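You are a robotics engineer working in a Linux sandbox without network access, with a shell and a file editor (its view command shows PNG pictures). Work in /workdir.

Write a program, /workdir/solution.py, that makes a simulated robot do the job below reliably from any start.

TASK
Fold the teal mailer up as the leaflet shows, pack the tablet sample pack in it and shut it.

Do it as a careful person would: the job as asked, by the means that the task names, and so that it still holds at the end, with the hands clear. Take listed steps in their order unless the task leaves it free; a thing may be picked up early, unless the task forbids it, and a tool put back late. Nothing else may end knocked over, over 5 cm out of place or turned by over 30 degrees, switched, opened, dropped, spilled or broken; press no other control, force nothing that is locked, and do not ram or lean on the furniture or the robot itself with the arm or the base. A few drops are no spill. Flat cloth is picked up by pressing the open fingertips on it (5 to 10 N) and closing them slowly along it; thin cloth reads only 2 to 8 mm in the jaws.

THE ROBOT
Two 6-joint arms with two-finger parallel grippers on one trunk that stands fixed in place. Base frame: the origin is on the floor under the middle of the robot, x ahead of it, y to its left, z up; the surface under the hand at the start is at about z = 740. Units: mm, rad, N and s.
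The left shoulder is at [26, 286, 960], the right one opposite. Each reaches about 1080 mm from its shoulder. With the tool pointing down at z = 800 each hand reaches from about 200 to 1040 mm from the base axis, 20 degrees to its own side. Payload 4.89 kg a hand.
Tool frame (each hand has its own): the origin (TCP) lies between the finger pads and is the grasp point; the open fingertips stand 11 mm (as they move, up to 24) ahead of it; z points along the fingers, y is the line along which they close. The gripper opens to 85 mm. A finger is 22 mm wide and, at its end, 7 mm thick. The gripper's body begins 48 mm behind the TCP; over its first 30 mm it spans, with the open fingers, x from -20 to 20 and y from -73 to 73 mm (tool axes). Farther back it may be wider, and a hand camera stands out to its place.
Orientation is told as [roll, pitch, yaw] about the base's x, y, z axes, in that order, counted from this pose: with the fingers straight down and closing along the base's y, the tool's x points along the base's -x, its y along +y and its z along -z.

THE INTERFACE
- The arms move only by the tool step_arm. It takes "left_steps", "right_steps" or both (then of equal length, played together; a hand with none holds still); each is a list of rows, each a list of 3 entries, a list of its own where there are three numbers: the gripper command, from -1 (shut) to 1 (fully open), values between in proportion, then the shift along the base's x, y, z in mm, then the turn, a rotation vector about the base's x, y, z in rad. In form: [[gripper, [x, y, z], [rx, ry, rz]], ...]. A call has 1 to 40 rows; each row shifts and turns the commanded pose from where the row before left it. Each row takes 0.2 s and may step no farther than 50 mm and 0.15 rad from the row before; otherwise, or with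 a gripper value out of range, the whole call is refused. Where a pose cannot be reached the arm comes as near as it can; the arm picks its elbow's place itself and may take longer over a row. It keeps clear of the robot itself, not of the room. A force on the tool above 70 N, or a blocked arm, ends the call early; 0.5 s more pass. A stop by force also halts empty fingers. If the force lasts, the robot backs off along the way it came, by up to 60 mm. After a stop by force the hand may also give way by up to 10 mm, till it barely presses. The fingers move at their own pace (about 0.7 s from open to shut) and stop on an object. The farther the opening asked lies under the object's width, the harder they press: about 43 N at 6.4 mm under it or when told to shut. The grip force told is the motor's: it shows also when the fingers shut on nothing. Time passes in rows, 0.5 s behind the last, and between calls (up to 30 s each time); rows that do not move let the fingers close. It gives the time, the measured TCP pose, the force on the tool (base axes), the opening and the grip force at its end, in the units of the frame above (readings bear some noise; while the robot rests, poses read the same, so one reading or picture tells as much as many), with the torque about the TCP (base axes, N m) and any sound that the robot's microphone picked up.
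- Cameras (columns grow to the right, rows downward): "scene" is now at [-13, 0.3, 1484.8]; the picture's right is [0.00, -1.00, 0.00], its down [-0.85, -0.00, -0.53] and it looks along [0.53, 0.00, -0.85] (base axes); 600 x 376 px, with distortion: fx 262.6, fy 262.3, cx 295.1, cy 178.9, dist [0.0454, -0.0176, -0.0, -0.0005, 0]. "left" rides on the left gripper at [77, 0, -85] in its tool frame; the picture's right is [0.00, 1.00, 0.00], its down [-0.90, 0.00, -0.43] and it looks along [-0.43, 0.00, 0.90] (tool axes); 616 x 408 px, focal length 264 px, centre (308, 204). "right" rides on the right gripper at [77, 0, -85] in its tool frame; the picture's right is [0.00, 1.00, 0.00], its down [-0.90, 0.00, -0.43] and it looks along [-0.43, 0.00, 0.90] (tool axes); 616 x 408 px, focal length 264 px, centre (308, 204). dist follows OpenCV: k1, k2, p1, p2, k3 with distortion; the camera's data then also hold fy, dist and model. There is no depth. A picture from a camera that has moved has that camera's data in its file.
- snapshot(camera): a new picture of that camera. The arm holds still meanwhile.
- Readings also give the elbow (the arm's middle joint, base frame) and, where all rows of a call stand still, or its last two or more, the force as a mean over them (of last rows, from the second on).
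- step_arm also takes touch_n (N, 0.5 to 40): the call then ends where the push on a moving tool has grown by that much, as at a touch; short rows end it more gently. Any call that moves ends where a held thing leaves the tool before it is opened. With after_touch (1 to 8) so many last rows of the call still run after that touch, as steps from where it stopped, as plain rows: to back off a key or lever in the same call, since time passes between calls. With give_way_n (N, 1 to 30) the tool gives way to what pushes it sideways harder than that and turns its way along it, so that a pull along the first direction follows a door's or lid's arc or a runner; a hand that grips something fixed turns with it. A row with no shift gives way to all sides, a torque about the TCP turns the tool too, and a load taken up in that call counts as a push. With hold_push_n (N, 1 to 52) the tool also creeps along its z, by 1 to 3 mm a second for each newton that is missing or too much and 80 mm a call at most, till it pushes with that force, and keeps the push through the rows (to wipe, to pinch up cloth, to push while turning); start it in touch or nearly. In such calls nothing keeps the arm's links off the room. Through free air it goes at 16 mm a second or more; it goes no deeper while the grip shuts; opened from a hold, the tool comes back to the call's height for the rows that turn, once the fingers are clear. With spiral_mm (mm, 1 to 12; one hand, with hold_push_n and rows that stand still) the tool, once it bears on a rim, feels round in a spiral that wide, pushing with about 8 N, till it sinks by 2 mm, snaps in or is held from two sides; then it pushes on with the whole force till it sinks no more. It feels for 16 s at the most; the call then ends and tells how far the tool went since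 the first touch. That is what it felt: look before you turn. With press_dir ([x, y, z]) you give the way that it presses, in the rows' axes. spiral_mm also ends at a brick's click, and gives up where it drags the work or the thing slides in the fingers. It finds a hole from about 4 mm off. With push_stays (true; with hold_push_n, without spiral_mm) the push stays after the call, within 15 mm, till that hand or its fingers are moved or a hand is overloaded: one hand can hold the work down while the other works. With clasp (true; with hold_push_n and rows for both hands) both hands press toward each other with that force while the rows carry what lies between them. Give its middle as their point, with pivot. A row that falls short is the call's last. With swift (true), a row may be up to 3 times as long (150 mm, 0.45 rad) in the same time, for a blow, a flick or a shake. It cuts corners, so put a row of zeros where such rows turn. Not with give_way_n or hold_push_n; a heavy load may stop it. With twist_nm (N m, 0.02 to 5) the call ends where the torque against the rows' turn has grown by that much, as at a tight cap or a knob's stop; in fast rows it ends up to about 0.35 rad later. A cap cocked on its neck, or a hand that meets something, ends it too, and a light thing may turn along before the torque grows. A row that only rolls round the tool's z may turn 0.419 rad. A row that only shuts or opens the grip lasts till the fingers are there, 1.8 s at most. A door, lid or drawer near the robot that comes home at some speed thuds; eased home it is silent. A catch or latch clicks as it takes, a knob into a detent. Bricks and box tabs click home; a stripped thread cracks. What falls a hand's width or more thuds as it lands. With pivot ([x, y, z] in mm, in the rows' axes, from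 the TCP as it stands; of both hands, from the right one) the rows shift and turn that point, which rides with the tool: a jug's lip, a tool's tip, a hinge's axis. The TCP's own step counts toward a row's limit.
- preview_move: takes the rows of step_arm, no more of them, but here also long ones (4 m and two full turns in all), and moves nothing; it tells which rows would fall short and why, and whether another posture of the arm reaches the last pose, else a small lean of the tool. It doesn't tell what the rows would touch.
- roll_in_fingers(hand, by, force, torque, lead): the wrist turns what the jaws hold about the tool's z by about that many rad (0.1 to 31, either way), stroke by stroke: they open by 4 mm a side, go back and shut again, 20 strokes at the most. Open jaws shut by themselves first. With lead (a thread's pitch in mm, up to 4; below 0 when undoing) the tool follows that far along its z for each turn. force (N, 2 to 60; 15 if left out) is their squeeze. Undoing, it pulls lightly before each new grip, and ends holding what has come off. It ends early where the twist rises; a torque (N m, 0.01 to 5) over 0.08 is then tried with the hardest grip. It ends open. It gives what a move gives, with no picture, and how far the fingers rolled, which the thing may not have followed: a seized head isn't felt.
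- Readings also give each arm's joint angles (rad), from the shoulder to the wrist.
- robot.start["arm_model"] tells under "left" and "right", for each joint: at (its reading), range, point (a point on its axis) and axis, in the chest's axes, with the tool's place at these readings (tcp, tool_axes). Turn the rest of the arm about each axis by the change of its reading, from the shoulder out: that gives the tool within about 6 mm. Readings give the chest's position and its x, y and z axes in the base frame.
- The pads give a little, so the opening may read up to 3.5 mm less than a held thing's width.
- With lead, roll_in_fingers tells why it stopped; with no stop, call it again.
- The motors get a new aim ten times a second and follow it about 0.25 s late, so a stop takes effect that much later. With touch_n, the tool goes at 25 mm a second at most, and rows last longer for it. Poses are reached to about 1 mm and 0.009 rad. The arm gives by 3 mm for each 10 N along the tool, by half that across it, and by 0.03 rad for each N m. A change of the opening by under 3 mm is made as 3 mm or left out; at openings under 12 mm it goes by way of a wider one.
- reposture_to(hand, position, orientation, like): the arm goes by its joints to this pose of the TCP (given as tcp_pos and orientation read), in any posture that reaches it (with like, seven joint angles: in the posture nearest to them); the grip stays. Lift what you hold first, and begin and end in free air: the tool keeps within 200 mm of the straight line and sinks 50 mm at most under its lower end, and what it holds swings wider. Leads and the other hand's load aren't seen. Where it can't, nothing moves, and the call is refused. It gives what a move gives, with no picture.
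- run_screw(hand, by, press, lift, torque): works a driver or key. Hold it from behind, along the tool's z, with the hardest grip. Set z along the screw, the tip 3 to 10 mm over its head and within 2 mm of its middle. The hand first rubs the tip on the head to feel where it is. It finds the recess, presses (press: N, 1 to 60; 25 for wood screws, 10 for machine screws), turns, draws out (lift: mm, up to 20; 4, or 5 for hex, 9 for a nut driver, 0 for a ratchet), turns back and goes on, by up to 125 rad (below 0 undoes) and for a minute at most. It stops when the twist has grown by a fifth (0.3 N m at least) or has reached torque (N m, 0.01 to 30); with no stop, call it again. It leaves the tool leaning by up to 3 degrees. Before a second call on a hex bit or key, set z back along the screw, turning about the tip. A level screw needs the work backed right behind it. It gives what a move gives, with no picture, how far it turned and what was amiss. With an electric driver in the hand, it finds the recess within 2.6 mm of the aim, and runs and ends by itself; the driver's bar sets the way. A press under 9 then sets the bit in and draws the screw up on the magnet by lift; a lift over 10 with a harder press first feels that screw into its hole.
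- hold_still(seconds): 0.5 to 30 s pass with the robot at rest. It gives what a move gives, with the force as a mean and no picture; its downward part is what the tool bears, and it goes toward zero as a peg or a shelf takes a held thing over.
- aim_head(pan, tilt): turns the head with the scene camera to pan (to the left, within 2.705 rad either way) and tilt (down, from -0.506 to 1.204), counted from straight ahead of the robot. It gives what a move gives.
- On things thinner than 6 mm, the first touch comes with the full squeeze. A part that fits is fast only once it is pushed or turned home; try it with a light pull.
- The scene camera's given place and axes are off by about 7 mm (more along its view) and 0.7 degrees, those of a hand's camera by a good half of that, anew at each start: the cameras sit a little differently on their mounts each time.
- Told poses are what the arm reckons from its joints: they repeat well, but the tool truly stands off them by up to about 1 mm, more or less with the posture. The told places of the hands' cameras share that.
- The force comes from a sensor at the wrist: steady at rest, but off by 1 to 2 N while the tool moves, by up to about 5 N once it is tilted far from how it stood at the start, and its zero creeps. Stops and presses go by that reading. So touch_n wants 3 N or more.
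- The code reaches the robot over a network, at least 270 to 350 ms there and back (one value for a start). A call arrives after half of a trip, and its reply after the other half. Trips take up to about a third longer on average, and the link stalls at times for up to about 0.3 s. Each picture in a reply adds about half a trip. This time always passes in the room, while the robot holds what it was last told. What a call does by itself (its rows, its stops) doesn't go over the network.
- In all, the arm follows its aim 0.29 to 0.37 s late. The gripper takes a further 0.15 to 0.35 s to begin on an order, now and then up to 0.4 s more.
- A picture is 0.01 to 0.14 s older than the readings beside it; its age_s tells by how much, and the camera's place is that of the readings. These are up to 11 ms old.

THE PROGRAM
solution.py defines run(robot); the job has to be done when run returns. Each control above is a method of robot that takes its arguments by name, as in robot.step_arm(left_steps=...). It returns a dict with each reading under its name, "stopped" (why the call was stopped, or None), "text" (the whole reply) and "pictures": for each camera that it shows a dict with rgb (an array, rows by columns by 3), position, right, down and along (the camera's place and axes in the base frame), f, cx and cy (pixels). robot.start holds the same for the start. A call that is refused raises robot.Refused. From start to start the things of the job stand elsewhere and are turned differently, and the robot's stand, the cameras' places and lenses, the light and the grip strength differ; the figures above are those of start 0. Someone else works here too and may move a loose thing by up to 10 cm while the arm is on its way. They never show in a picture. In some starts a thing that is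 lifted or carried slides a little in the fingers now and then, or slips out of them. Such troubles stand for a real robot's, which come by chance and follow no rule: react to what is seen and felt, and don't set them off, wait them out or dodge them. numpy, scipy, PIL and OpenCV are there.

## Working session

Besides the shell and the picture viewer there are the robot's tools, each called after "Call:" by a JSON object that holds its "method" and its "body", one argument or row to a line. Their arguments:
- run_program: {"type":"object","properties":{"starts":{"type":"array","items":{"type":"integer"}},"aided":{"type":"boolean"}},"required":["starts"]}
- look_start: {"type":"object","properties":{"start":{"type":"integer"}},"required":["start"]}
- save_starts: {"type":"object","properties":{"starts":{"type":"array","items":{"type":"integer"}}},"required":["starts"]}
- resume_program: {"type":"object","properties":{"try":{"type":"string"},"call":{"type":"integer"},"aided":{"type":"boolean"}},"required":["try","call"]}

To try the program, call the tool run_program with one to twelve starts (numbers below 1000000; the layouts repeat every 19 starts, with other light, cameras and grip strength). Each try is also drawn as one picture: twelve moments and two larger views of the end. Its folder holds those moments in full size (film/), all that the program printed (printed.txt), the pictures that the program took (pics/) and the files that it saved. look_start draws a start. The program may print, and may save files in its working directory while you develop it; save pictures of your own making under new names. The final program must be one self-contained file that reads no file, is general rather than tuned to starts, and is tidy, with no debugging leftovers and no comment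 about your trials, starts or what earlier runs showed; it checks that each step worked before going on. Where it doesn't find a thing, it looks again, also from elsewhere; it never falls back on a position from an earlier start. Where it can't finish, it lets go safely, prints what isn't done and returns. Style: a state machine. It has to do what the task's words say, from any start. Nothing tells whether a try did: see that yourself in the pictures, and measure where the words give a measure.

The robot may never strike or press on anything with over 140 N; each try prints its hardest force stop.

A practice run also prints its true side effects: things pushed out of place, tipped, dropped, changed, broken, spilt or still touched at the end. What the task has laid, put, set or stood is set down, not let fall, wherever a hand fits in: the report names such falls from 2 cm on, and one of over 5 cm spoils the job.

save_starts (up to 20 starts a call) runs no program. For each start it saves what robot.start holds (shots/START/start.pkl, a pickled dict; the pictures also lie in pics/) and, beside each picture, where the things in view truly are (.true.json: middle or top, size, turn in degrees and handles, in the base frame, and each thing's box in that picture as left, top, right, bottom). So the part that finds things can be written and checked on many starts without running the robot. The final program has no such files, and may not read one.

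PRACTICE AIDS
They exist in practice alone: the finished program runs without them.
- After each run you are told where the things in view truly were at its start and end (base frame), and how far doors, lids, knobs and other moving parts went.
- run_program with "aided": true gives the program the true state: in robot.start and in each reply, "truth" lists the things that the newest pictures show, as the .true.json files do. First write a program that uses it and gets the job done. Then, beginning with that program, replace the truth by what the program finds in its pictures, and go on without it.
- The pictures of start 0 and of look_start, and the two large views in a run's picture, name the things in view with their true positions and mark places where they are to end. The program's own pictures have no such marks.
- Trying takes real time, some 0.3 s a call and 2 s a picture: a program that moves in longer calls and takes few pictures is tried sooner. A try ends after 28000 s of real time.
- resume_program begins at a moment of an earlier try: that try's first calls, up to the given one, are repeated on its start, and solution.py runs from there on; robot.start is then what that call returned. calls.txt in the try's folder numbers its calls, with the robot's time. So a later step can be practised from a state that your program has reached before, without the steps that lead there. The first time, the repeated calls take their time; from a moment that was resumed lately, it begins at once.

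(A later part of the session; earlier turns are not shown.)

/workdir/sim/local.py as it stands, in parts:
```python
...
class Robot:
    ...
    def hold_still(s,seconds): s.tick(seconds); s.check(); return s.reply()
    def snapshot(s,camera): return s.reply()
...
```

```bash
cd /workdir; cat parts/folds.py
```

```text
from motion import *

CARD = 2.8
HALF = CARD / 2
PACK_GRIP = 40.0           # the opening asked on the pack
TUCKED = 116.0             # the tuck flap's bend as it enters the tray
SIDE = {"left": -1, "right": 1}
SHOULDERS = {"left": vec(60, 420), "right": vec(60, -420)}


def other(hand):
    return HANDS[hand == "left"]


class Flap:
    """A chain of panels that turns up from the table, in the mailer's frame."""

    def __init__(self, hinge, outward, *lengths):
        self.hinge, self.outward, self.lengths = vec(*hinge, HALF), vec(*outward), lengths

    def along(self, angle):
        return cos(angle) * self.outward + sin(angle) * Z

    def outer_normal(self, angle):
        return sin(angle) * self.outward - cos(angle) * Z

    def edge(self, *bends):
        """The free edge, on the outer face, with the creases bent by these angles."""
        angles = np.cumsum(bends)
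        end = self.hinge + sum(length * self.along(a) for length, a in zip(self.lengths, angles))
        return end + HALF * self.outer_normal(angles[-1])


BACK_CHAIN = Flap((0, 56.5), Y, 55, 109.5, 47)   # back wall, lid and tuck flap


def between(keys, most):
    """Rows of numbers from key to key, so that none changes by more than most."""
    keys = np.array(keys, float)
    rows = [keys[0]]
    for a, b in zip(keys, keys[1:]):
        rows += list(np.linspace(a, b, int(np.ceil(np.abs(b - a).max() / most)) + 1)[1:])
    return rows


class Folds:
    """The motions that fold the mailer; self.box is its frame."""

    def __init__(self, arms):
        self.arms, self.box = arms, None

    def log(self, tag):
        pass

    def over(self, hand, pose, height):
        """The way to a pose: up to this height over the table, across, and down."""
        level = self.box.origin[2] + height + 24
        now = self.arms.pose[hand]
        way = [shifted(now, Z * (level - now.tcp[2]), FAST)] if now.tcp[2] < level - 1 else []
        return way + [shifted(pose, Z * max(0.0, level - pose.tcp[2]), FAST), shifted(pose, 0, FAST)]

    def pressing(self, spot, along, camera, opening=0.0):
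        """The pose that just touches the flat blank at a spot."""
        return self.box.tips(vec(*spot, CARD), along, camera, opening, against=Z)

    def press(self, hand, pose, force, height):
        """The way to hold the blank down."""
        near = shifted(pose, 7 * Z)
        return self.over(hand, near, height) + [near, shifted(pose, -Z * force / STIFFNESS, CREEP + 1)]

    def lift_off(self, hand, height=40):
        return [shifted(self.arms.pose[hand], Z * height, STEADY)]

    def edge_pad(self, flap, camera, angle, beyond, pace, lift=0.0):
        """The pose with one finger's pad beyond the edge of a flap that is bent by angle."""
        point = flap.hinge + (lift - HALF) * Z + (flap.lengths[0] + beyond) * flap.along(angle)
        return self.box.tips(point, leaning(flap.outward, 6), camera, 40, pace, finger=flap.outward)

    def crease(self, hand, flap, camera, angle, gap, push):
        """Bends a flat flap up by the friction of a pad on its edge, so that it stays off the table."""
        def pad(*place):
            return self.edge_pad(flap, camera, *place)

        self.arms.move({hand: [pad(0, gap, CREEP)] + [pad(0, gap, CREEP, -3)] * 2})
        self.log('table')
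        level = np.clip(self.arms.measured(hand).tcp[2] - pad(0, gap, CREEP).tcp[2], -3, 3) - 0.3
        self.arms.move({hand: [pad(0, gap, CREEP, level)] + [pad(0, -3, CREEP, level)] * 2})
        self.log('edge')
        edge = np.clip(self.box.axes @ flap.outward @ (self.arms.measured(hand).tcp - pad(0, 0, CREEP).tcp), -3, 5)
        self.log('%.1f %.1f' % (level, edge))
        way = [pad(0, edge - 0.7 * push, CREEP, level)] * 2
        for a in steps(0, angle, 330 / flap.lengths[0])[1:]:
            way.append(pad(a, edge - push * min(1, 0.7 + a / angle), SLOW, level))
        self.arms.move({hand: way})
        self.log('creased')
        bent = np.linalg.norm(self.arms.force(hand)) > 6
        self.arms.move({hand: [shifted(pad(angle, 0, SLOW), self.box.axes @ flap.outward * 16), pad(angle / 2, 30, STEADY)]})
        return bent

    def pusher(self, flap, camera, bends, overlap, lean, opening=0.0, pace=STEADY):
        """The pose whose inner finger bears the bent flap from outside, overlap from its edge."""
        slope = max(sum(bends), 90 - lean)
        corner = flap.edge(*bends) - overlap * flap.along(slope)
        tip = corner + 7 * flap.outer_normal(90 - lean)
        return self.box.tips(tip, leaning(flap.outward, lean), camera, opening, pace, finger=-flap.outward)

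    def under_edge(self, flap, camera, bends, lean):
        """The way of the shut fingers to just under the raised edge of a flap."""
        edge = flap.edge(*bends) * vec(1, 1, 0) + 1.5 * Z
        def low(beyond, height, pace):
            return self.box.tips(edge + beyond * flap.outward + height * Z, leaning(flap.outward, lean), camera, 0, pace, against=Z)
        return [low(16, 16, STEADY), low(14, 0, SLOW), low(14, 0, SLOW)]

    def overfold(self, hand, wall, way, depth, seconds):
        """Ends the way with a firm, lasting push on the wall, so that it stays upright afterwards."""
        push = -depth * self.box.axes @ wall.outer_normal(150)
        self.arms.move({hand: way + [shifted(way[-1], push, CREEP)]})
        self.log('over')
        self.arms.wait(seconds)
        self.log('held')

    def sliding(self, heading, camera):
        """The pose of two fingertips side by side on the flat blank, trailing as they go toward a heading."""
        return Frame(self.box.origin, heading).tips(CARD * Z, leaning(X, 25), camera, 60, against=Z)

    def slide(self, hand, pose, goal):
        """Drags the flat blank to a goal by the friction of the fingertips, which slip a little on it."""
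        self.arms.move({hand: self.press(hand, pose, 10, 40)})
        self.arms.move({hand: [shifted(self.arms.pose[hand], 1.2 * (goal.origin - self.box.origin), 12)]})
        self.box = goal
        self.log('slid')

    def front_wall_start(self, hand, camera):
        """The front wall as the hand meets it, the pose beside its edge and that of the hand which holds the blank."""
        spot = max(vec(28, -28, 62, -62) * camera[0],
                   key=lambda u: min(370, np.linalg.norm(self.box.point((u, -111, 0))[:2] - SHOULDERS[hand])))
        wall = Flap((spot, -56.5), -Y, 55)
        return wall, self.edge_pad(wall, camera, 0, 7, FAST, 8), self.pressing((0.8 * spot, 12), leaning(Y, 35), Y)

    def raise_front_wall(self, hand, camera, bend):
        wall, beside, holding = self.front_wall_start(hand, camera)
        self.arms.move({other(hand): self.press(other(hand), holding, 30, 60)})
        if bend < 12:
            for gap, push in ((7, 7), (4, 8), (7, 6), (2.5, 7)):
                self.arms.move({hand: [shifted(beside, self.box.axes @ wall.outward * 4 + 12 * Z), beside]})
                if self.crease(hand, wall, camera, 48, gap, push):
                    break
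            else:
                raise Trouble("the front wall's edge slips off the pad")
            bend = 16
        self.log('let go')
        way = self.under_edge(wall, camera, [bend], 15)
        keys = [(bend, 8, 15), (bend + 14, 13, 15), (max(90, bend + 14), 12, 15), (136, 11, 15)]
        way += [self.pusher(wall, camera, [a], overlap, lean, pace=12) for a, overlap, lean in between(keys, 12)]
        self.overfold(hand, wall, way, 12, 5)
        way = [self.pusher(wall, camera, [a], 10, 15) for a in (125, 105, 85, 65)]
        self.arms.move({hand: way + [shifted(way[-1], 50 * Z, FAST)]})
        self.arms.move({other(hand): self.lift_off(other(hand))})
        self.log('front up')

    def aside(self, hand, box=None):
        """The pose in which a hand waits on its own side of the mailer."""
        out = SIDE[hand] * X
        return (box or self.box).tips(200 * out - 20 * Y + 150 * Z, leaning(out, 25), -Y)

    def make_room(self, hand):
        return self.over(hand, self.aside(hand), np.clip(self.box.local(self.arms.pose[hand].tcp)[2] - 24, 100, 200))

    def wall_grip(self, hand, opening=0.0, height=26.0, pace=FAST, box=None, camera=None):
        """The pose of a hand on the front wall, on its own side of the notch."""
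        out = SIDE[hand] * X
        return (box or self.box).tips(36 * out - 56.5 * Y + height * Z, -Z, out if camera is None else camera, opening, pace)

    def above_front_wall(self, hand, camera=None):
        return self.over(hand, shifted(self.wall_grip(hand, 50, 85, camera=camera), self.box.axes @ Y * -6), 85)

    def take_front_wall(self, hand, camera=None):
        def at(forward, opening, height, pace):
            return shifted(self.wall_grip(hand, opening, height, pace, camera=camera), self.box.axes @ Y * -forward)

        self.arms.move({hand: [at(6, 50, 70, STEADY), at(4, 50, 26, STEADY)] + [at(0, 0, 26, SLOW)] * 5})
        self.log('gripped')
        if not 1 < self.arms.width(hand) < 7:
            raise Trouble("the front wall is not between the fingers")

    def leave_front_wall(self, hand):
        pose = self.arms.pose[hand]
        rest = shifted(pose, Z * (self.wall_grip(hand).tcp[2] - pose.tcp[2]), SLOW)
        return [rest] + [shifted(rest, 0, opening=36)] * 3 + [shifted(rest, 62 * Z, STEADY, 36)]

    def pin(self, hand, force=16):
        """The pose in which the hand on the front wall presses the mailer on the table."""
        return shifted(self.wall_grip(hand), -Z * force / STIFFNESS, CREEP)

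    def tilt(self, hand, pivot, angle):
        """The way in which the hand on the front wall tips the far side up about a line pivot from the middle."""
        grip, middle = self.wall_grip(hand, pace=SLOW), self.box.point(SIDE[hand] * pivot * X)
        turns = [turn(self.box.axes @ Y, SIDE[hand] * a) for a in steps(0, angle, 3)]
        return [grip._replace(tcp=middle + t @ (grip.tcp - middle), axes=t @ grip.axes) for t in turns]

    def carry(self, hand, camera, frames, escort=None):
        """Slides the mailer through these frames by its front wall; the escort hand keeps beside it."""
        ways = {hand: [self.wall_grip(hand, 0, 27, 30, box, camera) for box in frames]}
        if escort:
            ways[escort] = [self.aside(escort, box) for box in frames]
        self.arms.move(ways)
        self.box = frames[-1]
        self.log('carried')

    def get_under(self, hand, under, pivot, angle):
        """The hand on the front wall tips the mailer up for the other one to reach under it; gives its way back."""
        beside = shifted(under, self.box.axes @ (35 * SIDE[hand] * X + 5 * Z), STEADY)
        tilt = self.tilt(other(hand), pivot, angle)
        self.arms.move({other(hand): tilt, hand: self.over(hand, shifted(beside, 25 * Z), 80) + [beside, shifted(under, 0, SLOW)]})
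        self.log('tilted')
        return tilt[::-1]

    def crease_back_wall(self, hand):
        """Lifts the lid's far end high, so that the back wall stays well off the table."""
        holder, out = other(hand), SIDE[hand] * X
        side = Flap((77 * SIDE[hand], 56.5), Y, 55, 134)

        def bearing(back, lid, beside=0.0):
            """The lower finger of the open hand lies under the tuck flap's side edge."""
            slope, twist = back + lid, 0.5 * (back + lid)
            up, lengthwise = -side.outer_normal(twist), side.along(twist)
            along = -sin(57) * out - cos(57) * up
            edge = side.edge(back, lid) + 11 * sin(slope - twist) * side.outer_normal(slope)
            return self.box.tips(edge + 20 * along + beside * out, along, -lengthwise, 60, 30, finger=-up)

        self.arms.move({holder: self.get_under(hand, bearing(3.2, 4.4), 126, 9) + self.leave_front_wall(holder)})
        holding = self.pressing((-5 * SIDE[hand], -2), leaning(-out - 0.6 * Y, 30), -out - Y)
        self.arms.move({holder: self.press(holder, holding, 32, 75)})
        self.log('under')
        self.arms.move({hand: [bearing(*k) for k in between([(3.2, 4.4), (17, 13), (74, 11)], 8)]})
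        self.log('raised')
        way = [bearing(*k) for k in between([(74, 11), (28, 0)], 12)] + [bearing(28, 0, 70)]
        self.arms.move({hand: way + [shifted(bearing(28, 0, 90), self.box.axes @ vec(0, 20, 50))]})

    def back_wall_start(self, hand, bend):
        """The pose of a hand beside the raised lid's far end, and that of the hand which holds the blank."""
        out = SIDE[hand] * X
        behind = self.pusher(BACK_CHAIN, out, [bend - 4, 0, 0], 5, 25)
        return (shifted(behind, self.box.axes @ (110 * out + vec(0, 18, 20)), FAST),
                self.pressing((-180 * SIDE[hand], 0), leaning(-out, 12), -out, 70))

    def raise_back_wall(self, hand, bend):
        holder, out = other(hand), SIDE[hand] * X
        wall = Flap((-20 * SIDE[hand], 56.5), Y, 55)
        beside, holding = self.back_wall_start(hand, bend)
        self.arms.move({hand: [beside, shifted(beside, self.box.axes @ (-110 * out - vec(0, 6, 20)))],
                        holder: self.press(holder, holding, 32, 40)})
        self.log('hold')
        keys = [(bend - 4, 0, 0, 10), (bend + 15, 4, 1, 20), (max(76, bend + 15), 11, 3, 22), (102, 11, 3, 22)]
        way = [self.pusher(BACK_CHAIN, out, k[:3], k[3], 25, pace=35) for k in between(keys, 10)]
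        behind = self.pusher(wall, out, [102], 7, 28)
        way += [shifted(behind, self.box.axes @ vec(0, -10, 50)), behind]
        way += [self.pusher(wall, out, [a], 7, lean, pace=12) for a, lean in between([(106, 28), (136, 14)], 8)]
        self.overfold(hand, wall, way, 22, 8)
        way = [self.pusher(wall, out, [a], 7, lean) for a, lean in between([(136, 14), (105, 28), (95, 45)], 10)]
        way.append(shifted(way[-1], self.box.axes @ vec(0, 70, 30), FAST))
        self.arms.move({hand: way})
        self.log('back up')
        self.arms.move({hand: [shifted(way[-1], self.box.axes @ vec(230 * SIDE[hand], 70, 60), FAST), self.aside(hand)],
                        holder: self.make_room(holder)})

    def ear_way(self, hand, end):
        """The way that swings an ear in; end is 1 for the back one and -1 for the front one."""
        out = SIDE[hand] * X

        def at(angle, gap=0.0, height=None, pace=14):
            normal = sin(angle) * out + cos(angle) * end * Y
            radius = np.interp(angle, [0, 60, 150], [42, 40, 34])
            height = np.interp(angle, [-30, 90, 150], [12, 20, 12]) if height is None else height
            point = 90 * out + 56.5 * end * Y + radius * (cos(angle) * out - sin(angle) * end * Y) + height * Z
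            point += normal * (HALF + gap + 11 * abs(cos(angle)) + 5 * abs(sin(angle)))
            return self.box.tips(point, leaning(out, 48), -Y, 0, pace)

        first = -36 if end > 0 else -12
        start = at(first, 12, pace=FAST)
        clear = shifted(start, self.box.axes @ (45 * out + 60 * Z))
        there = [clear, start] + [at(a) for a in steps(first, 154, 14)] + [at(154)] * 16
        back = [at(a, 0, 12, 25) for a in (130, 108, 86)] + [at(80, 45, 28, FAST)]
        return there, back

    def right_back_wall(self, hand):
        """Pushes the back wall upright again, so that its ears stay below the sides' tops."""
        out = SIDE[hand] * X

        def at(beside, behind, pace):
            return self.box.tips((76 + beside) * out + (56.5 + HALF + 11 + behind) * Y + 34 * Z, leaning(out + 0.3 * Y, 58), -Y, 0, pace)

        self.arms.move({hand: [at(110, 22, FAST), at(0, 20, STEADY), at(0, -2, SLOW)] + [at(0, -2, SLOW)] * 12})
        self.log('nudged')
        self.arms.move({hand: [at(0, 20, SLOW), at(110, 22, FAST)]})

    def fold_ears(self, hand):
        for end in (1, -1):
            there, back = self.ear_way(hand, end)
            self.arms.move({hand: there})
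            self.log('ear')
            self.arms.move({hand: back})
        self.arms.move({hand: [self.aside(hand)]})
        self.log('ears')

    def span(self, first, second, camera, pace=STEADY):
        """The pose with a fingertip at each of two points, the tool square to them and to camera."""
        line = second - first
        along = unit(np.cross(camera, line))
        along *= -np.sign(along[2])
        return self.box.tips((first + second) / 2, along, camera, np.linalg.norm(line), pace)

    def raise_side(self, hand):
        holder, out, camera = other(hand), SIDE[hand] * X, -Y
        chain = Flap((93 * SIDE[hand], 0), out, 55, 7, 51.5)
        self.arms.move({holder: self.get_under(hand, self.pusher(chain, camera, (9.5, 2, 2), 18, 50), 100, 6) + [self.pin(holder, 20)]})
        self.log('under')
        keys = [(9.5, 2, 2, 18, 50), (18, 8, 7, 18, 50), (50, 8, 7, 16, 50), (90, 8, 7, 16, 40), (92, 40, 12, 16, 35)]
        self.arms.move({hand: [self.pusher(chain, camera, k[:3], *k[3:], pace=18) for k in between(keys, 9)]})
        self.log('outer up')

    def roll_inner_wall(self, hand, sprung):
        """Rolls the inner wall over the ears and lets its tabs ride over the floor to their slots.

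        sprung: the side has been rolled before and stands half open.
        """
        out, camera = SIDE[hand] * X, -Y
        chain = Flap((93 * SIDE[hand], 0), out, 55, 7, 51.5)

        def at(angle, radius, back, height):
            hinge = 93 * out + (55 + HALF) * Z + 7 * chain.along(90 + min(angle, 90))
            tip = hinge + radius * chain.along(90 + angle) + HALF * chain.outer_normal(90 + angle)
            return self.span(tip, (93 + HALF + back) * out + height * Z, camera, 12)

        def pinch(opening, height, pace=CREEP):
            return self.box.tips((93 + HALF - max(opening, 9.8) / 2) * out + height * Z, -Z, camera, opening, pace)

        keys = [(58, 28, 16, 58), (75, 20, 10, 46), (95, 18, 2, 38), (115, 22, 0, 32), (135, 34, 0, 24), (150, 46, 0, 14)]
        way = []
        if sprung:
            keys[0] = (70, 24, 3, 40)
            way = [shifted(at(*keys[0]), self.box.axes @ (65 * out + height * Z), FAST) for height in (60, 0)]
        self.arms.move({hand: way + [at(*k) for k in between(keys, 10)]})
        self.log('rolled')
        self.arms.move({hand: [pinch(*k) for k in between([(29, 13), (13, 18)], 4)] + [pinch(9, 18)] * 4})
        self.log('pinched')
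        self.arms.move({hand: [pinch(6, 18)] * 3 + [pinch(6, 11)] * 2})
        self.log('seated')
        self.arms.move({hand: [pinch(9, 13)._replace(opening=30)] * 3 + [pinch(9, 70, STEADY)._replace(opening=30)]})
        self.log('side')

    def seat_side(self, hand, along, force):
        """Presses on the top of a rolled side, along mm from its middle, to drive the tabs home."""
        pose = self.box.tips(87 * SIDE[hand] * X + along * Y + 57.8 * Z, -Z, -Y)
        above = shifted(pose, 12 * Z)
        self.arms.move({hand: [above] * 3 + [shifted(pose, -Z * force / STIFFNESS, CREEP)] * 8})
        self.log('pressed')
        self.arms.move({hand: [above._replace(pace=SLOW)]})

    def hold_wall(self, hand, force=22):
        """The way to hold the tray down by the top of a finished side."""
        out = SIDE[hand] * X
        pose = self.box.tips(97 * out - 18 * Y + 56.4 * Z, leaning(out, 22), out)
        near = shifted(pose, 8 * Z)
        push = self.box.axes @ leaning(out, 8) * force / STIFFNESS
        return self.over(hand, near, 90) + [near, shifted(pose, push, CREEP + 1)]

    def pack_grip(self, pack, camera, opening=PACK_GRIP, height=0.0, pace=FAST):
        return pack.tips((0, 0, 14 + height), -Z, camera, opening, pace)

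    def pick_pack(self, hand, pack, camera):
        way = [self.pack_grip(pack, camera, 80, 25, STEADY), self.pack_grip(pack, camera, 80, 0, SLOW)]
        self.arms.move({hand: way + [self.pack_grip(pack, camera)] * 4 + [self.pack_grip(pack, camera, PACK_GRIP, 10, SLOW)]})
        self.log('picked')
        self.check_pack_held(hand)

    def holds_pack(self, hand):
        return self.arms.pose[hand].opening == PACK_GRIP and 47 < self.arms.width(hand) < 56

    def check_pack_held(self, hand):
        if not self.holds_pack(hand):
            raise Trouble("the pack is not between the fingers")

    def set_pack_down(self, hand, place, camera):
        way = [self.pack_grip(place, camera, PACK_GRIP, 10, 30), self.pack_grip(place, camera, PACK_GRIP, 0, CREEP)]
        self.arms.move({hand: way}, holding=hand)
        self.check_pack_held(hand)
        self.arms.move({hand: [self.pack_grip(place, camera, 75)] * 3 + [self.pack_grip(place, camera, 75, 60, STEADY)]})

    def put_pack_in(self, hand):
        """Carries the pack low to the side of the tray, lifts it just over the wall and sets it on the floor."""
        def at(beside, back, height, pace, opening=PACK_GRIP):
            point = (SIDE[hand] * beside, back, CARD + 14 + height)
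            return self.box.tips(point, leaning(-Y, 4), SIDE[hand] * X, opening, pace)

        pose, out = self.arms.pose[hand], self.box.axes @ X * SIDE[hand]
        way = [shifted(pose, out * max(0.0, 215 - (pose.tcp - self.box.origin) @ out), 30)]
        way += [at(215, -10, 8, 30), at(170, -30, 8, STEADY), at(168, -30, 66, 30), at(0, -30, 66, 45),
                at(0, 0, 60, STEADY), at(0, 1, 8, 15), at(0, 1, 1.5, CREEP)]
        self.arms.move({hand: way}, holding=hand)
        self.log('down')
        way = [at(0, 1, 1.5, CREEP, 58)] * 4 + [at(0, 1, 20, SLOW, 58), at(0, -4, 45, STEADY, 58), at(0, -50, 75, STEADY, 58)]
        self.arms.move({hand: way + [self.aside(hand)]})
        self.log('packed')

    def lid_axes(self, angle):
        """The lid's hinge, and the directions up along the lid and out of its inner face."""
        return vec(0, 56.5, 55 + HALF), cos(angle) * Z - sin(angle) * Y, -sin(angle) * Z - cos(angle) * Y

    def fold_wing(self, hand, lid):
        """Swings a wing in with the shut fingertips, low down, where the lid bears it."""
        out = SIDE[hand] * X
        hinge, up, front = self.lid_axes(lid)

        def at(angle, gap=0.0, pace=10):
            radius = np.interp(angle, [0, 90, 170], [25, 31, 30])
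            normal = sin(angle) * out - cos(angle) * front
            point = hinge + 82 * out + 40 * up + radius * (cos(angle) * out + sin(angle) * front)
            point += normal * (HALF + gap + 11 * abs(cos(angle)) + 3 * sin(angle))
            point += front * np.interp(angle, [0, 25, 90, 168], [0, 7, 0, -9])
            return self.box.tips(point, leaning(out, 62), -Y, 0, pace)

        start = at(0, 22, FAST)
        way = [shifted(start, self.box.axes @ (50 * out + 40 * Z)), start]
        self.arms.move({hand: way + [at(a) for a in steps(0, 90, 13)]})
        self.log('wing 90')
        self.arms.move({hand: [at(a) for a in steps(90, 168, 13)] + [at(168)] * 20})
        self.log('wing over')
        way = [at(a, 0, 20) for a in (150, 125, 100)] + [at(90, 40, FAST)]
        self.arms.move({hand: way + [self.aside(hand)]})
        self.log('wing')

    def fold_tuck(self, hand, lid, tuck):
        """Takes the tuck flap loosely between the fingers and bends it over."""
        def at(lid, tuck, opening, back=0.0):
            hinge, up, _ = self.lid_axes(lid)
            along = self.lid_axes(min(lid + tuck, 62))[1]
            point = hinge + 109.5 * up + 14 * self.lid_axes(lid + tuck)[1] + back * along
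            return self.box.tips(point, -along, SIDE[hand] * X, opening, STEADY)

        self.arms.move({hand: self.over(hand, at(lid, tuck, 70, 56), 240) + [at(lid, tuck, 70)] + [at(lid, tuck, 6)] * 4})
        self.log('forked')
        self.arms.move({hand: [at(*k, 6) for k in between([(lid, tuck), (-12, 40), (-30, 75), (-32, 94)], 8)]})
        self.log('tuck over')
        way = [at(*k, 6) for k in between([(-32, 94), (-12, 48)], 8)]
        self.arms.move({hand: way + [at(-12, 48, 40)] * 3 + [at(-12, 48, 40, 75)]})
        self.log('tuck')

    def on_lid(self, lid):
        hinge, up, inner = self.lid_axes(lid)
        return hinge + 85 * up - HALF * inner

    def on_tuck(self, lid, tuck):
        hinge, up, _ = self.lid_axes(lid)
        _, along, inner = self.lid_axes(lid + tuck)
        return hinge + 109.5 * up + 28 * along - HALF * inner

    def astride(self, hand, lid, tuck=TUCKED):
        """The pose with one fingertip behind the lid and the other on the tuck flap."""
        return self.span(self.on_tuck(lid, tuck), self.on_lid(lid), SIDE[hand] * X, 14)

    def check_astride(self, hand):
        """The bent flap bears lightly on the fingers, unless it has slipped out or is caught by its edge."""
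        self.log('squeeze %.1f' % self.arms.squeeze(hand))
        if self.arms.squeeze(hand) < 0.7 or self.arms.width(hand) > self.arms.pose[hand].opening + 4:
            raise Trouble("the tuck flap is not held bent")

    def corner_tuck(self, hand, lid, tuck):
        """Comes from behind, pushes the lid forward against its spring and bends the tuck flap under it."""
        forward, tuck = np.clip(lid + 32, 30, 60), min(tuck, 40) + 8
        pose = self.astride(hand, forward, tuck)
        way = [shifted(pose, self.box.axes @ (self.on_tuck(a, tuck) - self.on_tuck(forward, tuck))) for a in steps(lid - 16, forward, 7)]
        way += [self.astride(hand, forward, a) for a in steps(tuck, TUCKED, 8)]
        self.arms.move({hand: self.over(hand, way[0], 240) + way + way[-1:] * 2})
        self.log('cornered')
        self.check_astride(hand)
        return forward

    def shut_lid(self, hand, lid):
        """Lowers the lid till the tuck flap is inside the front wall, lets the flap go and presses the lid home."""
        def on_top(lid, lean, height=0.0, pace=SLOW):
            return self.box.tips(self.on_lid(lid) + height * Z, leaning(-Y, lean), SIDE[hand] * X, opening, pace, finger=Y)

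        opening = self.arms.pose[hand].opening + 3
        self.arms.move({hand: [self.astride(hand, a) for a in steps(lid, 71, 7)]})
        self.log('entered')
        self.check_astride(hand)
        self.arms.move({hand: [on_top(72, 30), on_top(73, 10), on_top(75, -8), on_top(84, -8), on_top(90, -8, -8, CREEP)]})
        self.log('down')
        self.arms.wait(4)
        self.arms.move({hand: [on_top(90, -8, 15, CREEP), on_top(90, -8, 150, 30)]})
        self.log('shut')
```

```bash
cd /workdir; cat mk.sh; cat parts/aid.py; cat tmp/show.sh; ./mk.sh "Dev.LIMIT=850\nDevSight.HELP=False\nDev.STOP='=turn_blank'"; tail -5 solution.py
```

```text
#!/bin/bash
# mk.sh ['extra python lines']
cd /workdir; python build.py parts/motion.py parts/folds.py parts/vision.py parts/plan.py parts/job.py parts/aid.py; printf "%b\n" "$1" >> solution.py; python -c "import ast;ast.parse(open('solution.py').read())"
from job import *
import pickle,time,traceback
np.set_printoptions(precision=1,suppress=True,linewidth=200)
SH={'front':'F','back':'B','lid':'lid','tuck':'tuck'}
def short(n): return SH.get(n) or n[0].upper()+''.join(w[0] for w in n.split()[1:])
TN={'front':'front wall','back':'back wall','tuck':'tuck flap','lid':'lid'}
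for h in HANDS:
    for a,b in(('front ear',)*2,('back ear',)*2,('wing','lid wing'),('outer','outer wall'),('top','wall top'),('inner','inner wall')): TN[h+' '+a]=h+' '+b
def note(*a):
    with open('log.txt','a') as f: print(*a,file=f)
class Spy:
    MOST=480
    def __init__(s,robot): s.robot=robot; s.start=robot.start; s.Refused=robot.Refused; s.n=0; s.t=0; s.shots={}; s.T={t['name']:t for t in robot.start.get('truth',[])}
    def __getattr__(s,name):
        def call(**k):
            if s.n>s.MOST or s.t>Dev.LIMIT: note('CUT OFF'); raise KeyboardInterrupt
            try: r=getattr(s.robot,name)(**k)
            finally: s.n+=1
            s.t=r.get('t',s.t); new={t['name']:t for t in r.get('truth',[])}
            if name=='snapshot': s.shots[k['camera']]=s.n; s.T.update(new)
            else: s.T=new
            extra={a:b for a,b in r.items() if not a.startswith(('left','right','chest','head')) and a not in('t','text','pictures','truth','taken') and b}
            if extra: note('   #%d'%s.n,r.get('t'),str(extra)[:260])
            with open('texts.txt','a') as f: print('#%d'%s.n,name,r['text'][:1500],file=f)
            return r
        return call
    def angles(s): return {n:s.T['teal mailer '+v]['now'] for n,v in TN.items() if 'now' in s.T.get('teal mailer '+v,{})}
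class DevSight(Sight):
    HELP=True
    def snap(s,cameras=CAMERAS):
        v=super().snap(cameras)
        for w in v: w.call=s.robot.shots[w.camera]
        return v
    def record(s,kind,views,**k):
        with open('looks.pkl','ab') as f: pickle.dump(dict(kind=kind,tag=s.tag,shots=[(v.camera,v.call) for v in views],state=s.state.copy(),fixed=list(s.fixed),mounts=s.mounts.copy(),weight=s.mount_weight,truth=dict(s.robot.T),**k),f)
    def calibrate(s,views):
        s.record('calibrate',views); super().calibrate(views)
    def note(s,st,found,missing,tag):
        t=s.robot.T.get('teal mailer'); A=s.robot.angles()
        if t:
            bad=' '.join('%s %.0f/%.0f'%(short(n),a,A[n]) for n,a in zip(s.model.names[1:],st[4:]) if n in A and abs(a-A[n])>4)
            note('      see',tag,Frame(st[:3],st[3]).local(t['centre'])[:2],round(wrap(t['yaw']-st[3]),1),found,missing,bad)
        else: note('      see #%d'%s.robot.n,tag,st[:4],found,missing,' '.join('%s=%.0f'%(short(n),a) for n,a in zip(s.model.names[1:],st[4:]) if abs(a)>2))
    def look(s):
        doubts=list(s.doubts); before=s.state.copy(); t0=time.process_time(); failed=None
        try: super().look()
        except Trouble as e: failed=e
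        after,s.state=s.state,before; s.record('look',s.views,doubts=doubts,after=after.copy(),cpu=time.process_time()-t0); s.state=after
        t=s.robot.T.get('teal mailer')
        if t and s.HELP:
            s.doubts=[]
            if failed or not s.box.near(Frame((*t['centre'][:2],s.state[2]),t['yaw']),4,2.5):
                note('      HELPED pose',failed); s.state[[0,1,3]]=*t['centre'][:2],t['yaw']
            for n,a in s.robot.angles().items():
                if abs(a-s.bend(n))>(8 if any(n in d[0] for d in doubts) else 25): note('      HELPED',n); s.expect({n:a})
        elif failed: raise failed
    def locate_pack(s):
        ok=super().locate_pack(); t=s.robot.T.get('tablet sample pack'); s.record('pack',s.views)
        note('      pack',ok,round(float(s.score),2),*((s.pack.local(t['centre']),round(wrap(2*(t['yaw']-s.pack.yaw))/2,1)) if t and ok else (s.pack.origin,round(s.pack.yaw)) if ok else ()))
        return ok
class Dev(Job):
    STOP=None
    def __init__(s,r): super().__init__(r); s.sight=DevSight(r); s.sight.tag=''
    def save(s,tag):
        g=s.sight; fr=lambda f: f and (f.origin,f.yaw)
        d=dict(state=tuple(tag[1:].split()),box=fr(s.box),work=fr(s.work),holder=s.holder,presser=s.presser,pose={h:tuple(p) for h,p in s.arms.pose.items()},table=s.table and {k:(fr(v.frame),tuple(v.needs),v.score) if isinstance(v,Place) else v for k,v in vars(s.table).items()},sight=dict(state=g.state,mounts=g.mounts,mount_weight=g.mount_weight,fixed=g.fixed),pack=fr(g.pack))
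        pickle.dump(d,open('at%d.pkl'%s.robot.n,'wb'))
    def load(s,path,n):
        d=pickle.load(open(path,'rb')); fr=lambda f: f and Frame(*f); s.robot.n=n
        s.box,s.work,s.holder,s.sight.pack=fr(d['box']),fr(d['work']),d['holder'],fr(d['pack']); s.arms.pose={h:Pose(*p) for h,p in d['pose'].items()}
        s.table=Table.__new__(Table); vars(s.table).update({k:Place(fr(v[0]),Needs(*v[1]),v[2]) if k in('back','sides') else v for k,v in d['table'].items()}); vars(s.sight).update(d['sight']); s.presser=d.get('presser','right' if d['state']==('shut',) else None); return s.resumed(d['state'])
    def resumed(s,state): s.look(); return state
    def log(s,tag):
        a=s.arms; r=s.robot; t=r.T.get('teal mailer')
        if tag[0]=='=': s.sight.tag=tag; s.save(tag); tag+=' #%d'%r.n
        if not s.box: return note(tag)
        note('%5.1f %-9s'%(r.t,tag),*['%s%s w%.0f'%(h[0],str(np.round(a.force(h)@s.box.axes).astype(int).tolist()).replace(' ',''),a.width(h)) for h in HANDS],*([np.round(s.box.local(t['centre'])).astype(int),round(wrap(t['yaw']-s.box.yaw)),round(t['tilt'])] if t else []),' '.join('%s=%.0f'%(short(k),v) for k,v in r.angles().items() if abs(v)>1.5))
        if s.STOP and tag.startswith(s.STOP) or r.t>s.LIMIT: raise KeyboardInterrupt
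    LIMIT=900
RESUME=None
def run(robot):
    j=Dev(Spy(robot))
    try: j.run(*([j.load(*RESUME)] if RESUME else []))
    except KeyboardInterrupt: pass
    except Exception: note(traceback.format_exc()); raise
#!/bin/bash
# show.sh run start from to [width]
sed -n "/${3:-.}/,/${4:-ZZZ}/p" /workdir/runs/$1_start$2/log.txt | sed -E 's/,? ?"(left|right) joints allow[^]]*\]//g; s/,? ?"(left|right) joints allow.*//' | grep -v '{}$' | sed -E "s/  +/ /g; s/\[ /[/g; s/'//g; s/; the commanded pose is now the measured one//" | cut -c1-${5:-170}
    except KeyboardInterrupt: pass
    except Exception: note(traceback.format_exc()); raise
Dev.LIMIT=850
DevSight.HELP=False
Dev.STOP='=turn_blank'
```

Call:
{"method": "run_program", "body": {
  "starts": [3008],
  "aided": true
}}

```text
start 3008: the program ran to its end; ended at 109 s after 49 calls; force stops 0; side effects: none; picture: runs/041_start3008/film.png
truly, at the start (base frame, mm): teal mailer middle [515.0, -219.0, 741.0], turned -126.0 degrees; tablet sample pack middle [580.0, 125.0, 754.0], turned -137.0 degrees; teal mailer inside top [518.0, -221.0, 743.0], turned -126.0 degrees; teal mailer right lid wing middle [591.0, -400.0, 741.0], turned to 0.0 degrees (shut 90.0, open 0.0); teal mailer right back ear middle [514.0, -360.0, 741.0], turned to 0.0 degrees (shut 90.0, open 0.0); teal mailer left inner wall middle [621.0, -71.0, 741.0], turned to 0.0 degrees (shut 90.0, open 0.0); teal mailer lid middle [649.0, -316.0, 741.0], turned to -0.0 degrees (shut 90.0, open 0.0); teal mailer back wall middle [583.0, -268.0, 741.0], turned to -0.0 degrees (shut 90.0, open 0.0); teal mailer right outer wall middle [444.0, -317.0, 741.0], turned to -0.0 degrees (shut 90.0, open 0.0); teal mailer right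 wall top middle [426.0, -342.0, 741.0], turned to 0.0 degrees (shut 90.0, open 0.0); teal mailer right inner wall middle [408.0, -367.0, 741.0], turned to 0.0 degrees (shut 90.0, open 0.0); teal mailer tuck flap middle [713.0, -363.0, 741.0], turned to -0.0 degrees (shut 90.0, open 0.0); teal mailer left wall top middle [604.0, -96.0, 741.0], turned to 0.0 degrees (shut 90.0, open 0.0); yellow plug middle [470.0, -544.0, 747.0], turned 0.0 degrees; teal mailer left front ear middle [515.0, -78.0, 741.0], turned to -0.0 degrees (shut 90.0, open 0.0); mailer leaflet middle [830.0, -128.0, 873.0], turned -76.0 degrees
truly, at the end (base frame, mm): teal mailer middle [517.0, -220.0, 742.0], turned -126.0 degrees; tablet sample pack middle [640.0, 131.0, 754.0], turned -94.0 degrees; teal mailer inside top [520.0, -222.0, 743.0], turned -126.0 degrees; teal mailer left front ear middle [534.0, -91.0, 767.0], turned to -5.3 degrees (shut 90.0, open 0.0); teal mailer front wall middle [468.0, -185.0, 769.0], turned to 83.3 degrees (shut 90.0, open 0.0); teal mailer right back ear middle [517.0, -361.0, 742.0], turned to 0.0 degrees (shut 90.0, open 0.0); teal mailer right lid wing middle [593.0, -401.0, 742.0], turned to -0.0 degrees (shut 90.0, open 0.0); teal mailer left outer wall middle [588.0, -122.0, 742.0], turned to 0.1 degrees (shut 90.0, open 0.0); teal mailer left wall top middle [606.0, -97.0, 742.0], turned to -0.0 degrees (shut 90.0, open 0.0); teal mailer left inner wall middle [623.0, -72.0, 742.0], turned to -0.0 degrees (shut 90.0, open 0.0); yellow plug middle [470.0, -544.0, 747.0], turned 0.0 degrees; teal mailer right wall top middle [428.0, -343.0, 742.0], turned to -0.0 degrees (shut 90.0, open 0.0); teal mailer right inner wall middle [410.0, -367.0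, 742.0], turned to -0.0 degrees (shut 90.0, open 0.0); teal mailer right outer wall middle [446.0, -318.0, 742.0], turned to 0.0 degrees (shut 90.0, open 0.0); teal mailer right front ear middle [399.0, -277.0, 767.0], turned to -5.3 degrees (shut 90.0, open 0.0); teal mailer back wall middle [585.0, -269.0, 741.0], turned to 0.0 degrees (shut 90.0, open 0.0)
truly, parts that move: teal mailer right lid wing turns from 90 (shut) to 0 (open) degrees: 0 at the start, 0 to 0 on the way, -0 at the end; teal mailer right back ear turns from 90 (shut) to 0 (open) degrees: 0 at the start, 0 to 0 on the way, 0 at the end; teal mailer left inner wall turns from 90 (shut) to 0 (open) degrees: 0 at the start, 0 to 0 on the way, -0 at the end; teal mailer lid turns from 90 (shut) to 0 (open) degrees: -0 at the start, -0 to -0 on the way, 0 at the end; teal mailer back wall turns from 90 (shut) to 0 (open) degrees: -0 at the start, -0 to -0 on the way, 0 at the end; teal mailer right outer wall turns from 90 (shut) to 0 (open) degrees: -0 at the start, -0 to -0 on the way, 0 at the end; teal mailer right wall top turns from 90 (shut) to 0 (open) degrees: 0 at the start, 0 to 0 on the way, -0 at the end; teal mailer right inner wall turns from 90 (shut) to 0 (open) degrees: 0 at the start, 0 to 0 on the way, -0 at the end
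Step 'park_pack': the pack is not between the fingers.
```

```bash
cd /workdir; tmp/show.sh 041 3008 '=front_wall' ZZZ 200; cat > tmp/mosaic.py <<'E'
import sys,cv2,numpy as np
out=sys.argv[1]; ims=[cv2.resize(cv2.imread(p),(616,400)) for p in sys.argv[2:]]
while len(ims)%3: ims.append(np.zeros_like(ims[0]))
cv2.imwrite(out,np.vstack([np.hstack(ims[i:i+3]) for i in range(0,len(ims),3)]))
E
P=runs/040_start3008/pics; python tmp/mosaic.py tmp/a.png $P/042_scene.png $P/043_left.png $P/044_right.png $P/063_scene.png $P/064_left.png $P/065_right.png $P/083_scene.png $P/084_left.png $P/085_right.png
```

```text
 61.2 =front_wall #31 l[0,0,-1] w0 r[0,-1,1] w0 [1 0 1] 0 0 
 see 2 [0.1 1. ] 0.1 356 54 
 79.1 table l[0,-2,8] w40 r[6,-9,43] w0 [0 1 1] 0 0 
 81.5 edge l[-1,-6,3] w41 r[5,-8,43] w0 [0 1 1] 0 0 
 81.5 0.3 -1.8 l[-1,-6,3] w41 r[5,-8,43] w0 [0 1 1] 0 0 
 84.6 creased l[-3,-17,8] w42 r[4,-2,41] w0 [0 3 1] 0 0 F=42
 86.5 let go l[0,1,0] w40 r[4,-3,42] w0 [0 3 1] 0 0 F=16
 92.1 over l[0,-6,11] w0 r[3,-2,41] w0 [0 3 1] 0 0 F=141 Lfe=-12 Rfe=-12
 97.9 held l[0,-4,10] w0 r[3,-2,41] w0 [0 3 1] 0 0 F=143 Lfe=-18 Rfe=-18
101.8 front up l[-1,0,0] w0 r[0,-1,-1] w0 [0 3 2] 0 0 F=83 Lfe=-5 Rfe=-5
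 see 1 [0.9 0.3] 0.1 619 70 
107.4 =park_pack #49 l[0,0,-1] w0 r[0,-1,0] w0 [1 0 2] 0 0 F=83 Lfe=-5 Rfe=-5
 pack True 1.72 [-0.1 2.4 14. ] 3.0
107.4 margin 20 25 [645. 135. 740.] l[0,0,-1] w0 r[0,-1,0] w0 [1 0 2] 0 0 F=83 Lfe=-5 Rfe=-5
107.4 =turn_blank #49 l[0,0,-1] w0 r[0,-1,0] w0 [1 0 2] 0 0 F=83 Lfe=-5 Rfe=-5
```

View /workdir/tmp/a.png

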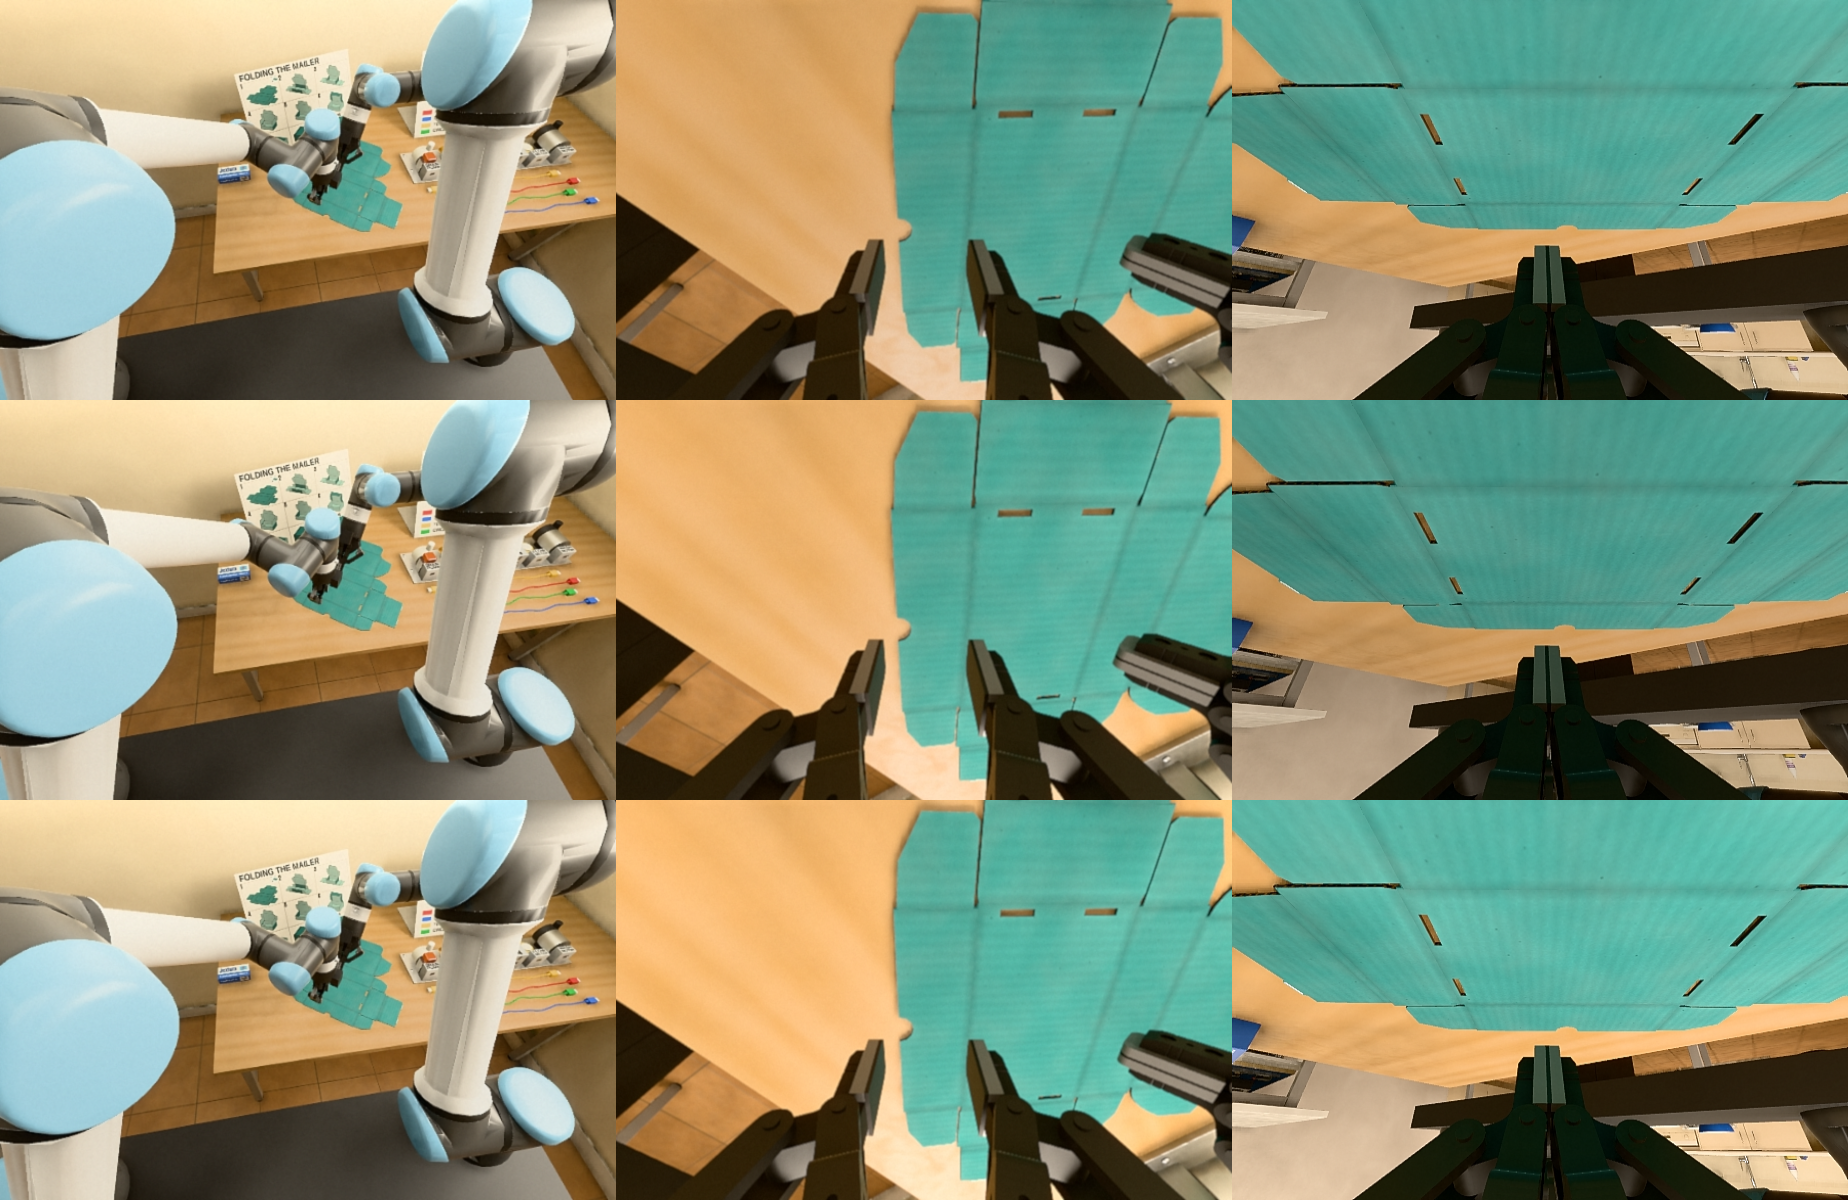

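```bash
cd /workdir; cat > solution.py <<'E'
def run(robot):
    r=robot.start
    print(r['text'][:1800])
    for c in ('scene','left','right'): robot.snapshot(camera=c)
    r=robot.hold_still(seconds=1)
    print(r['left_contact_force'],r['right_contact_force'])
E
```

```text
(no output)
```

Call:
{"method": "resume_program", "body": {
  "try": "040_start3008",
  "call": 40
}}

```text
start 3008: the program ran to its end; ended at 85 s after 4 calls; force stops 0; side effects: post is still touched; post front is still touched; picture: runs/042_start3008/film.png
truly, at the start (base frame, mm): teal mailer middle [515.0, -219.0, 741.0], turned -126.0 degrees; tablet sample pack middle [580.0, 125.0, 754.0], turned -137.0 degrees; teal mailer inside top [518.0, -221.0, 743.0], turned -126.0 degrees; teal mailer right lid wing middle [591.0, -400.0, 741.0], turned to 0.0 degrees (shut 90.0, open 0.0); teal mailer right back ear middle [514.0, -360.0, 741.0], turned to 0.0 degrees (shut 90.0, open 0.0); teal mailer left inner wall middle [621.0, -71.0, 741.0], turned to 0.0 degrees (shut 90.0, open 0.0); teal mailer lid middle [649.0, -316.0, 741.0], turned to -0.0 degrees (shut 90.0, open 0.0); teal mailer back wall middle [583.0, -268.0, 741.0], turned to -0.0 degrees (shut 90.0, open 0.0); teal mailer right outer wall middle [444.0, -317.0, 741.0], turned to -0.0 degrees (shut 90.0, open 0.0); teal mailer right wall top middle [426.0, -342.0, 741.0], turned to 0.0 degrees (shut 90.0, open 0.0); teal mailer right inner wall middle [408.0, -367.0, 741.0], turned to 0.0 degrees (shut 90.0, open 0.0); teal mailer tuck flap middle [713.0, -363.0, 741.0], turned to -0.0 degrees (shut 90.0, open 0.0); teal mailer left wall top middle [604.0, -96.0, 741.0], turned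 to 0.0 degrees (shut 90.0, open 0.0); yellow plug middle [470.0, -544.0, 747.0], turned 0.0 degrees; teal mailer left front ear middle [515.0, -78.0, 741.0], turned to -0.0 degrees (shut 90.0, open 0.0); mailer leaflet middle [830.0, -128.0, 873.0], turned -76.0 degrees
truly, at the end (base frame, mm): teal mailer middle [515.0, -219.0, 741.0], turned -126.0 degrees; tablet sample pack middle [640.0, 142.0, 754.0], turned -89.0 degrees; teal mailer inside top [518.0, -221.0, 743.0], turned -126.0 degrees; teal mailer front wall middle [447.0, -170.0, 741.0], turned to 0.0 degrees (shut 90.0, open 0.0); teal mailer back wall middle [583.0, -268.0, 741.0], turned to 0.0 degrees (shut 90.0, open 0.0); teal mailer left front ear middle [515.0, -78.0, 741.0], turned to 0.0 degrees (shut 90.0, open 0.0); teal mailer left outer wall middle [586.0, -121.0, 741.0], turned to 0.0 degrees (shut 90.0, open 0.0); teal mailer left back ear middle [649.0, -174.0, 741.0], turned to 0.0 degrees (shut 90.0, open 0.0); teal mailer left wall top middle [604.0, -96.0, 742.0], turned to -0.0 degrees (shut 90.0, open 0.0); teal mailer right front ear middle [381.0, -263.0, 742.0], turned to 0.0 degrees (shut 90.0, open 0.0); teal mailer lid middle [650.0, -316.0, 742.0], turned to -0.0 degrees (shut 90.0, open 0.0); teal mailer right outer wall middle [444.0, -317.0, 741.0], turned to 0.0 degrees (shut 90.0, open 0.0); teal mailer right back ear middle [515.0, -360.0, 742.0], turned to 0.0 degrees (shut 90.0, open 0.0); teal mailer left inner wall middle [622.0, -71.0, 742.0], turned to -0.0 degrees (shut 90.0, open 0.0); teal mailer right wall top middle [426.0, -342.0, 742.0], turned to -0.0 degrees (shut 90.0, open 0.0); teal mailer right lid wing middle [591.0, -400.0, 742.0], turned to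 -0.0 degrees (shut 90.0, open 0.0)
truly, parts that move: teal mailer right lid wing turns from 90 (shut) to 0 (open) degrees: 0 at the start, 0 to 0 on the way, -0 at the end; teal mailer right back ear turns from 90 (shut) to 0 (open) degrees: 0 at the start, 0 to 0 on the way, 0 at the end; teal mailer left inner wall turns from 90 (shut) to 0 (open) degrees: 0 at the start, 0 to 0 on the way, -0 at the end; teal mailer lid turns from 90 (shut) to 0 (open) degrees: -0 at the start, -0 to -0 on the way, -0 at the end; teal mailer back wall turns from 90 (shut) to 0 (open) degrees: -0 at the start, -0 to -0 on the way, 0 at the end; teal mailer right outer wall turns from 90 (shut) to 0 (open) degrees: -0 at the start, -0 to -0 on the way, 0 at the end; teal mailer right wall top turns from 90 (shut) to 0 (open) degrees: 0 at the start, 0 to 0 on the way, -0 at the end; teal mailer right inner wall turns from 90 (shut) to 0 (open) degrees: 0 at the start, 0 to 0 on the way, 0 at the end
t: 81.3
left_tcp_pos: [456.1, -141.9, 764.6]
left_orientation: [0.096, 0.0, -2.204]
left_contact_force: [-5.3, 5.3, 3.5]
left_ft_torque: [-0.03, 0.05, 0.01]
left_gripper_width: 40.8
left_grip_force: 3.7
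left_joint angles: [0.764, 0.724, 0.0, 1.651, 2.47, 1.583, -1.44]
left_elbow: [258.0, 220.1, 1277.9]
right_tcp_pos: [549.1, -215.7, 768.1]
right_orientation: [-0.002, -0.62, 2.506]
right_contact_force: [-9.5, 0.6, 43.5]
right_ft_torque: [0.03, 0.3, -0.02]
right_gripper_width: 0.0
right_grip_force: 25.4
right_joint angles: [-0.023, 0.627, 0.0, 1.775, 1.873, 1.229, -2.621]
right_elbow: [309.0, -419.1, 1303.8]
left joints allow a turn about the tool's z of: [1.571, -4.363]
chest position: [-1.1, 0.5, 959.9]
chest axes: [[1.0, 0.0, 0.0011], [0.0, 1.0, -0.0004], [-0.0011, 0.0004, 1.0]]
head pan, tilt: [-0.148, 0.942]
[-4.7, 5.0, 3.8] [-9.2, 0.7, 43.1]
```

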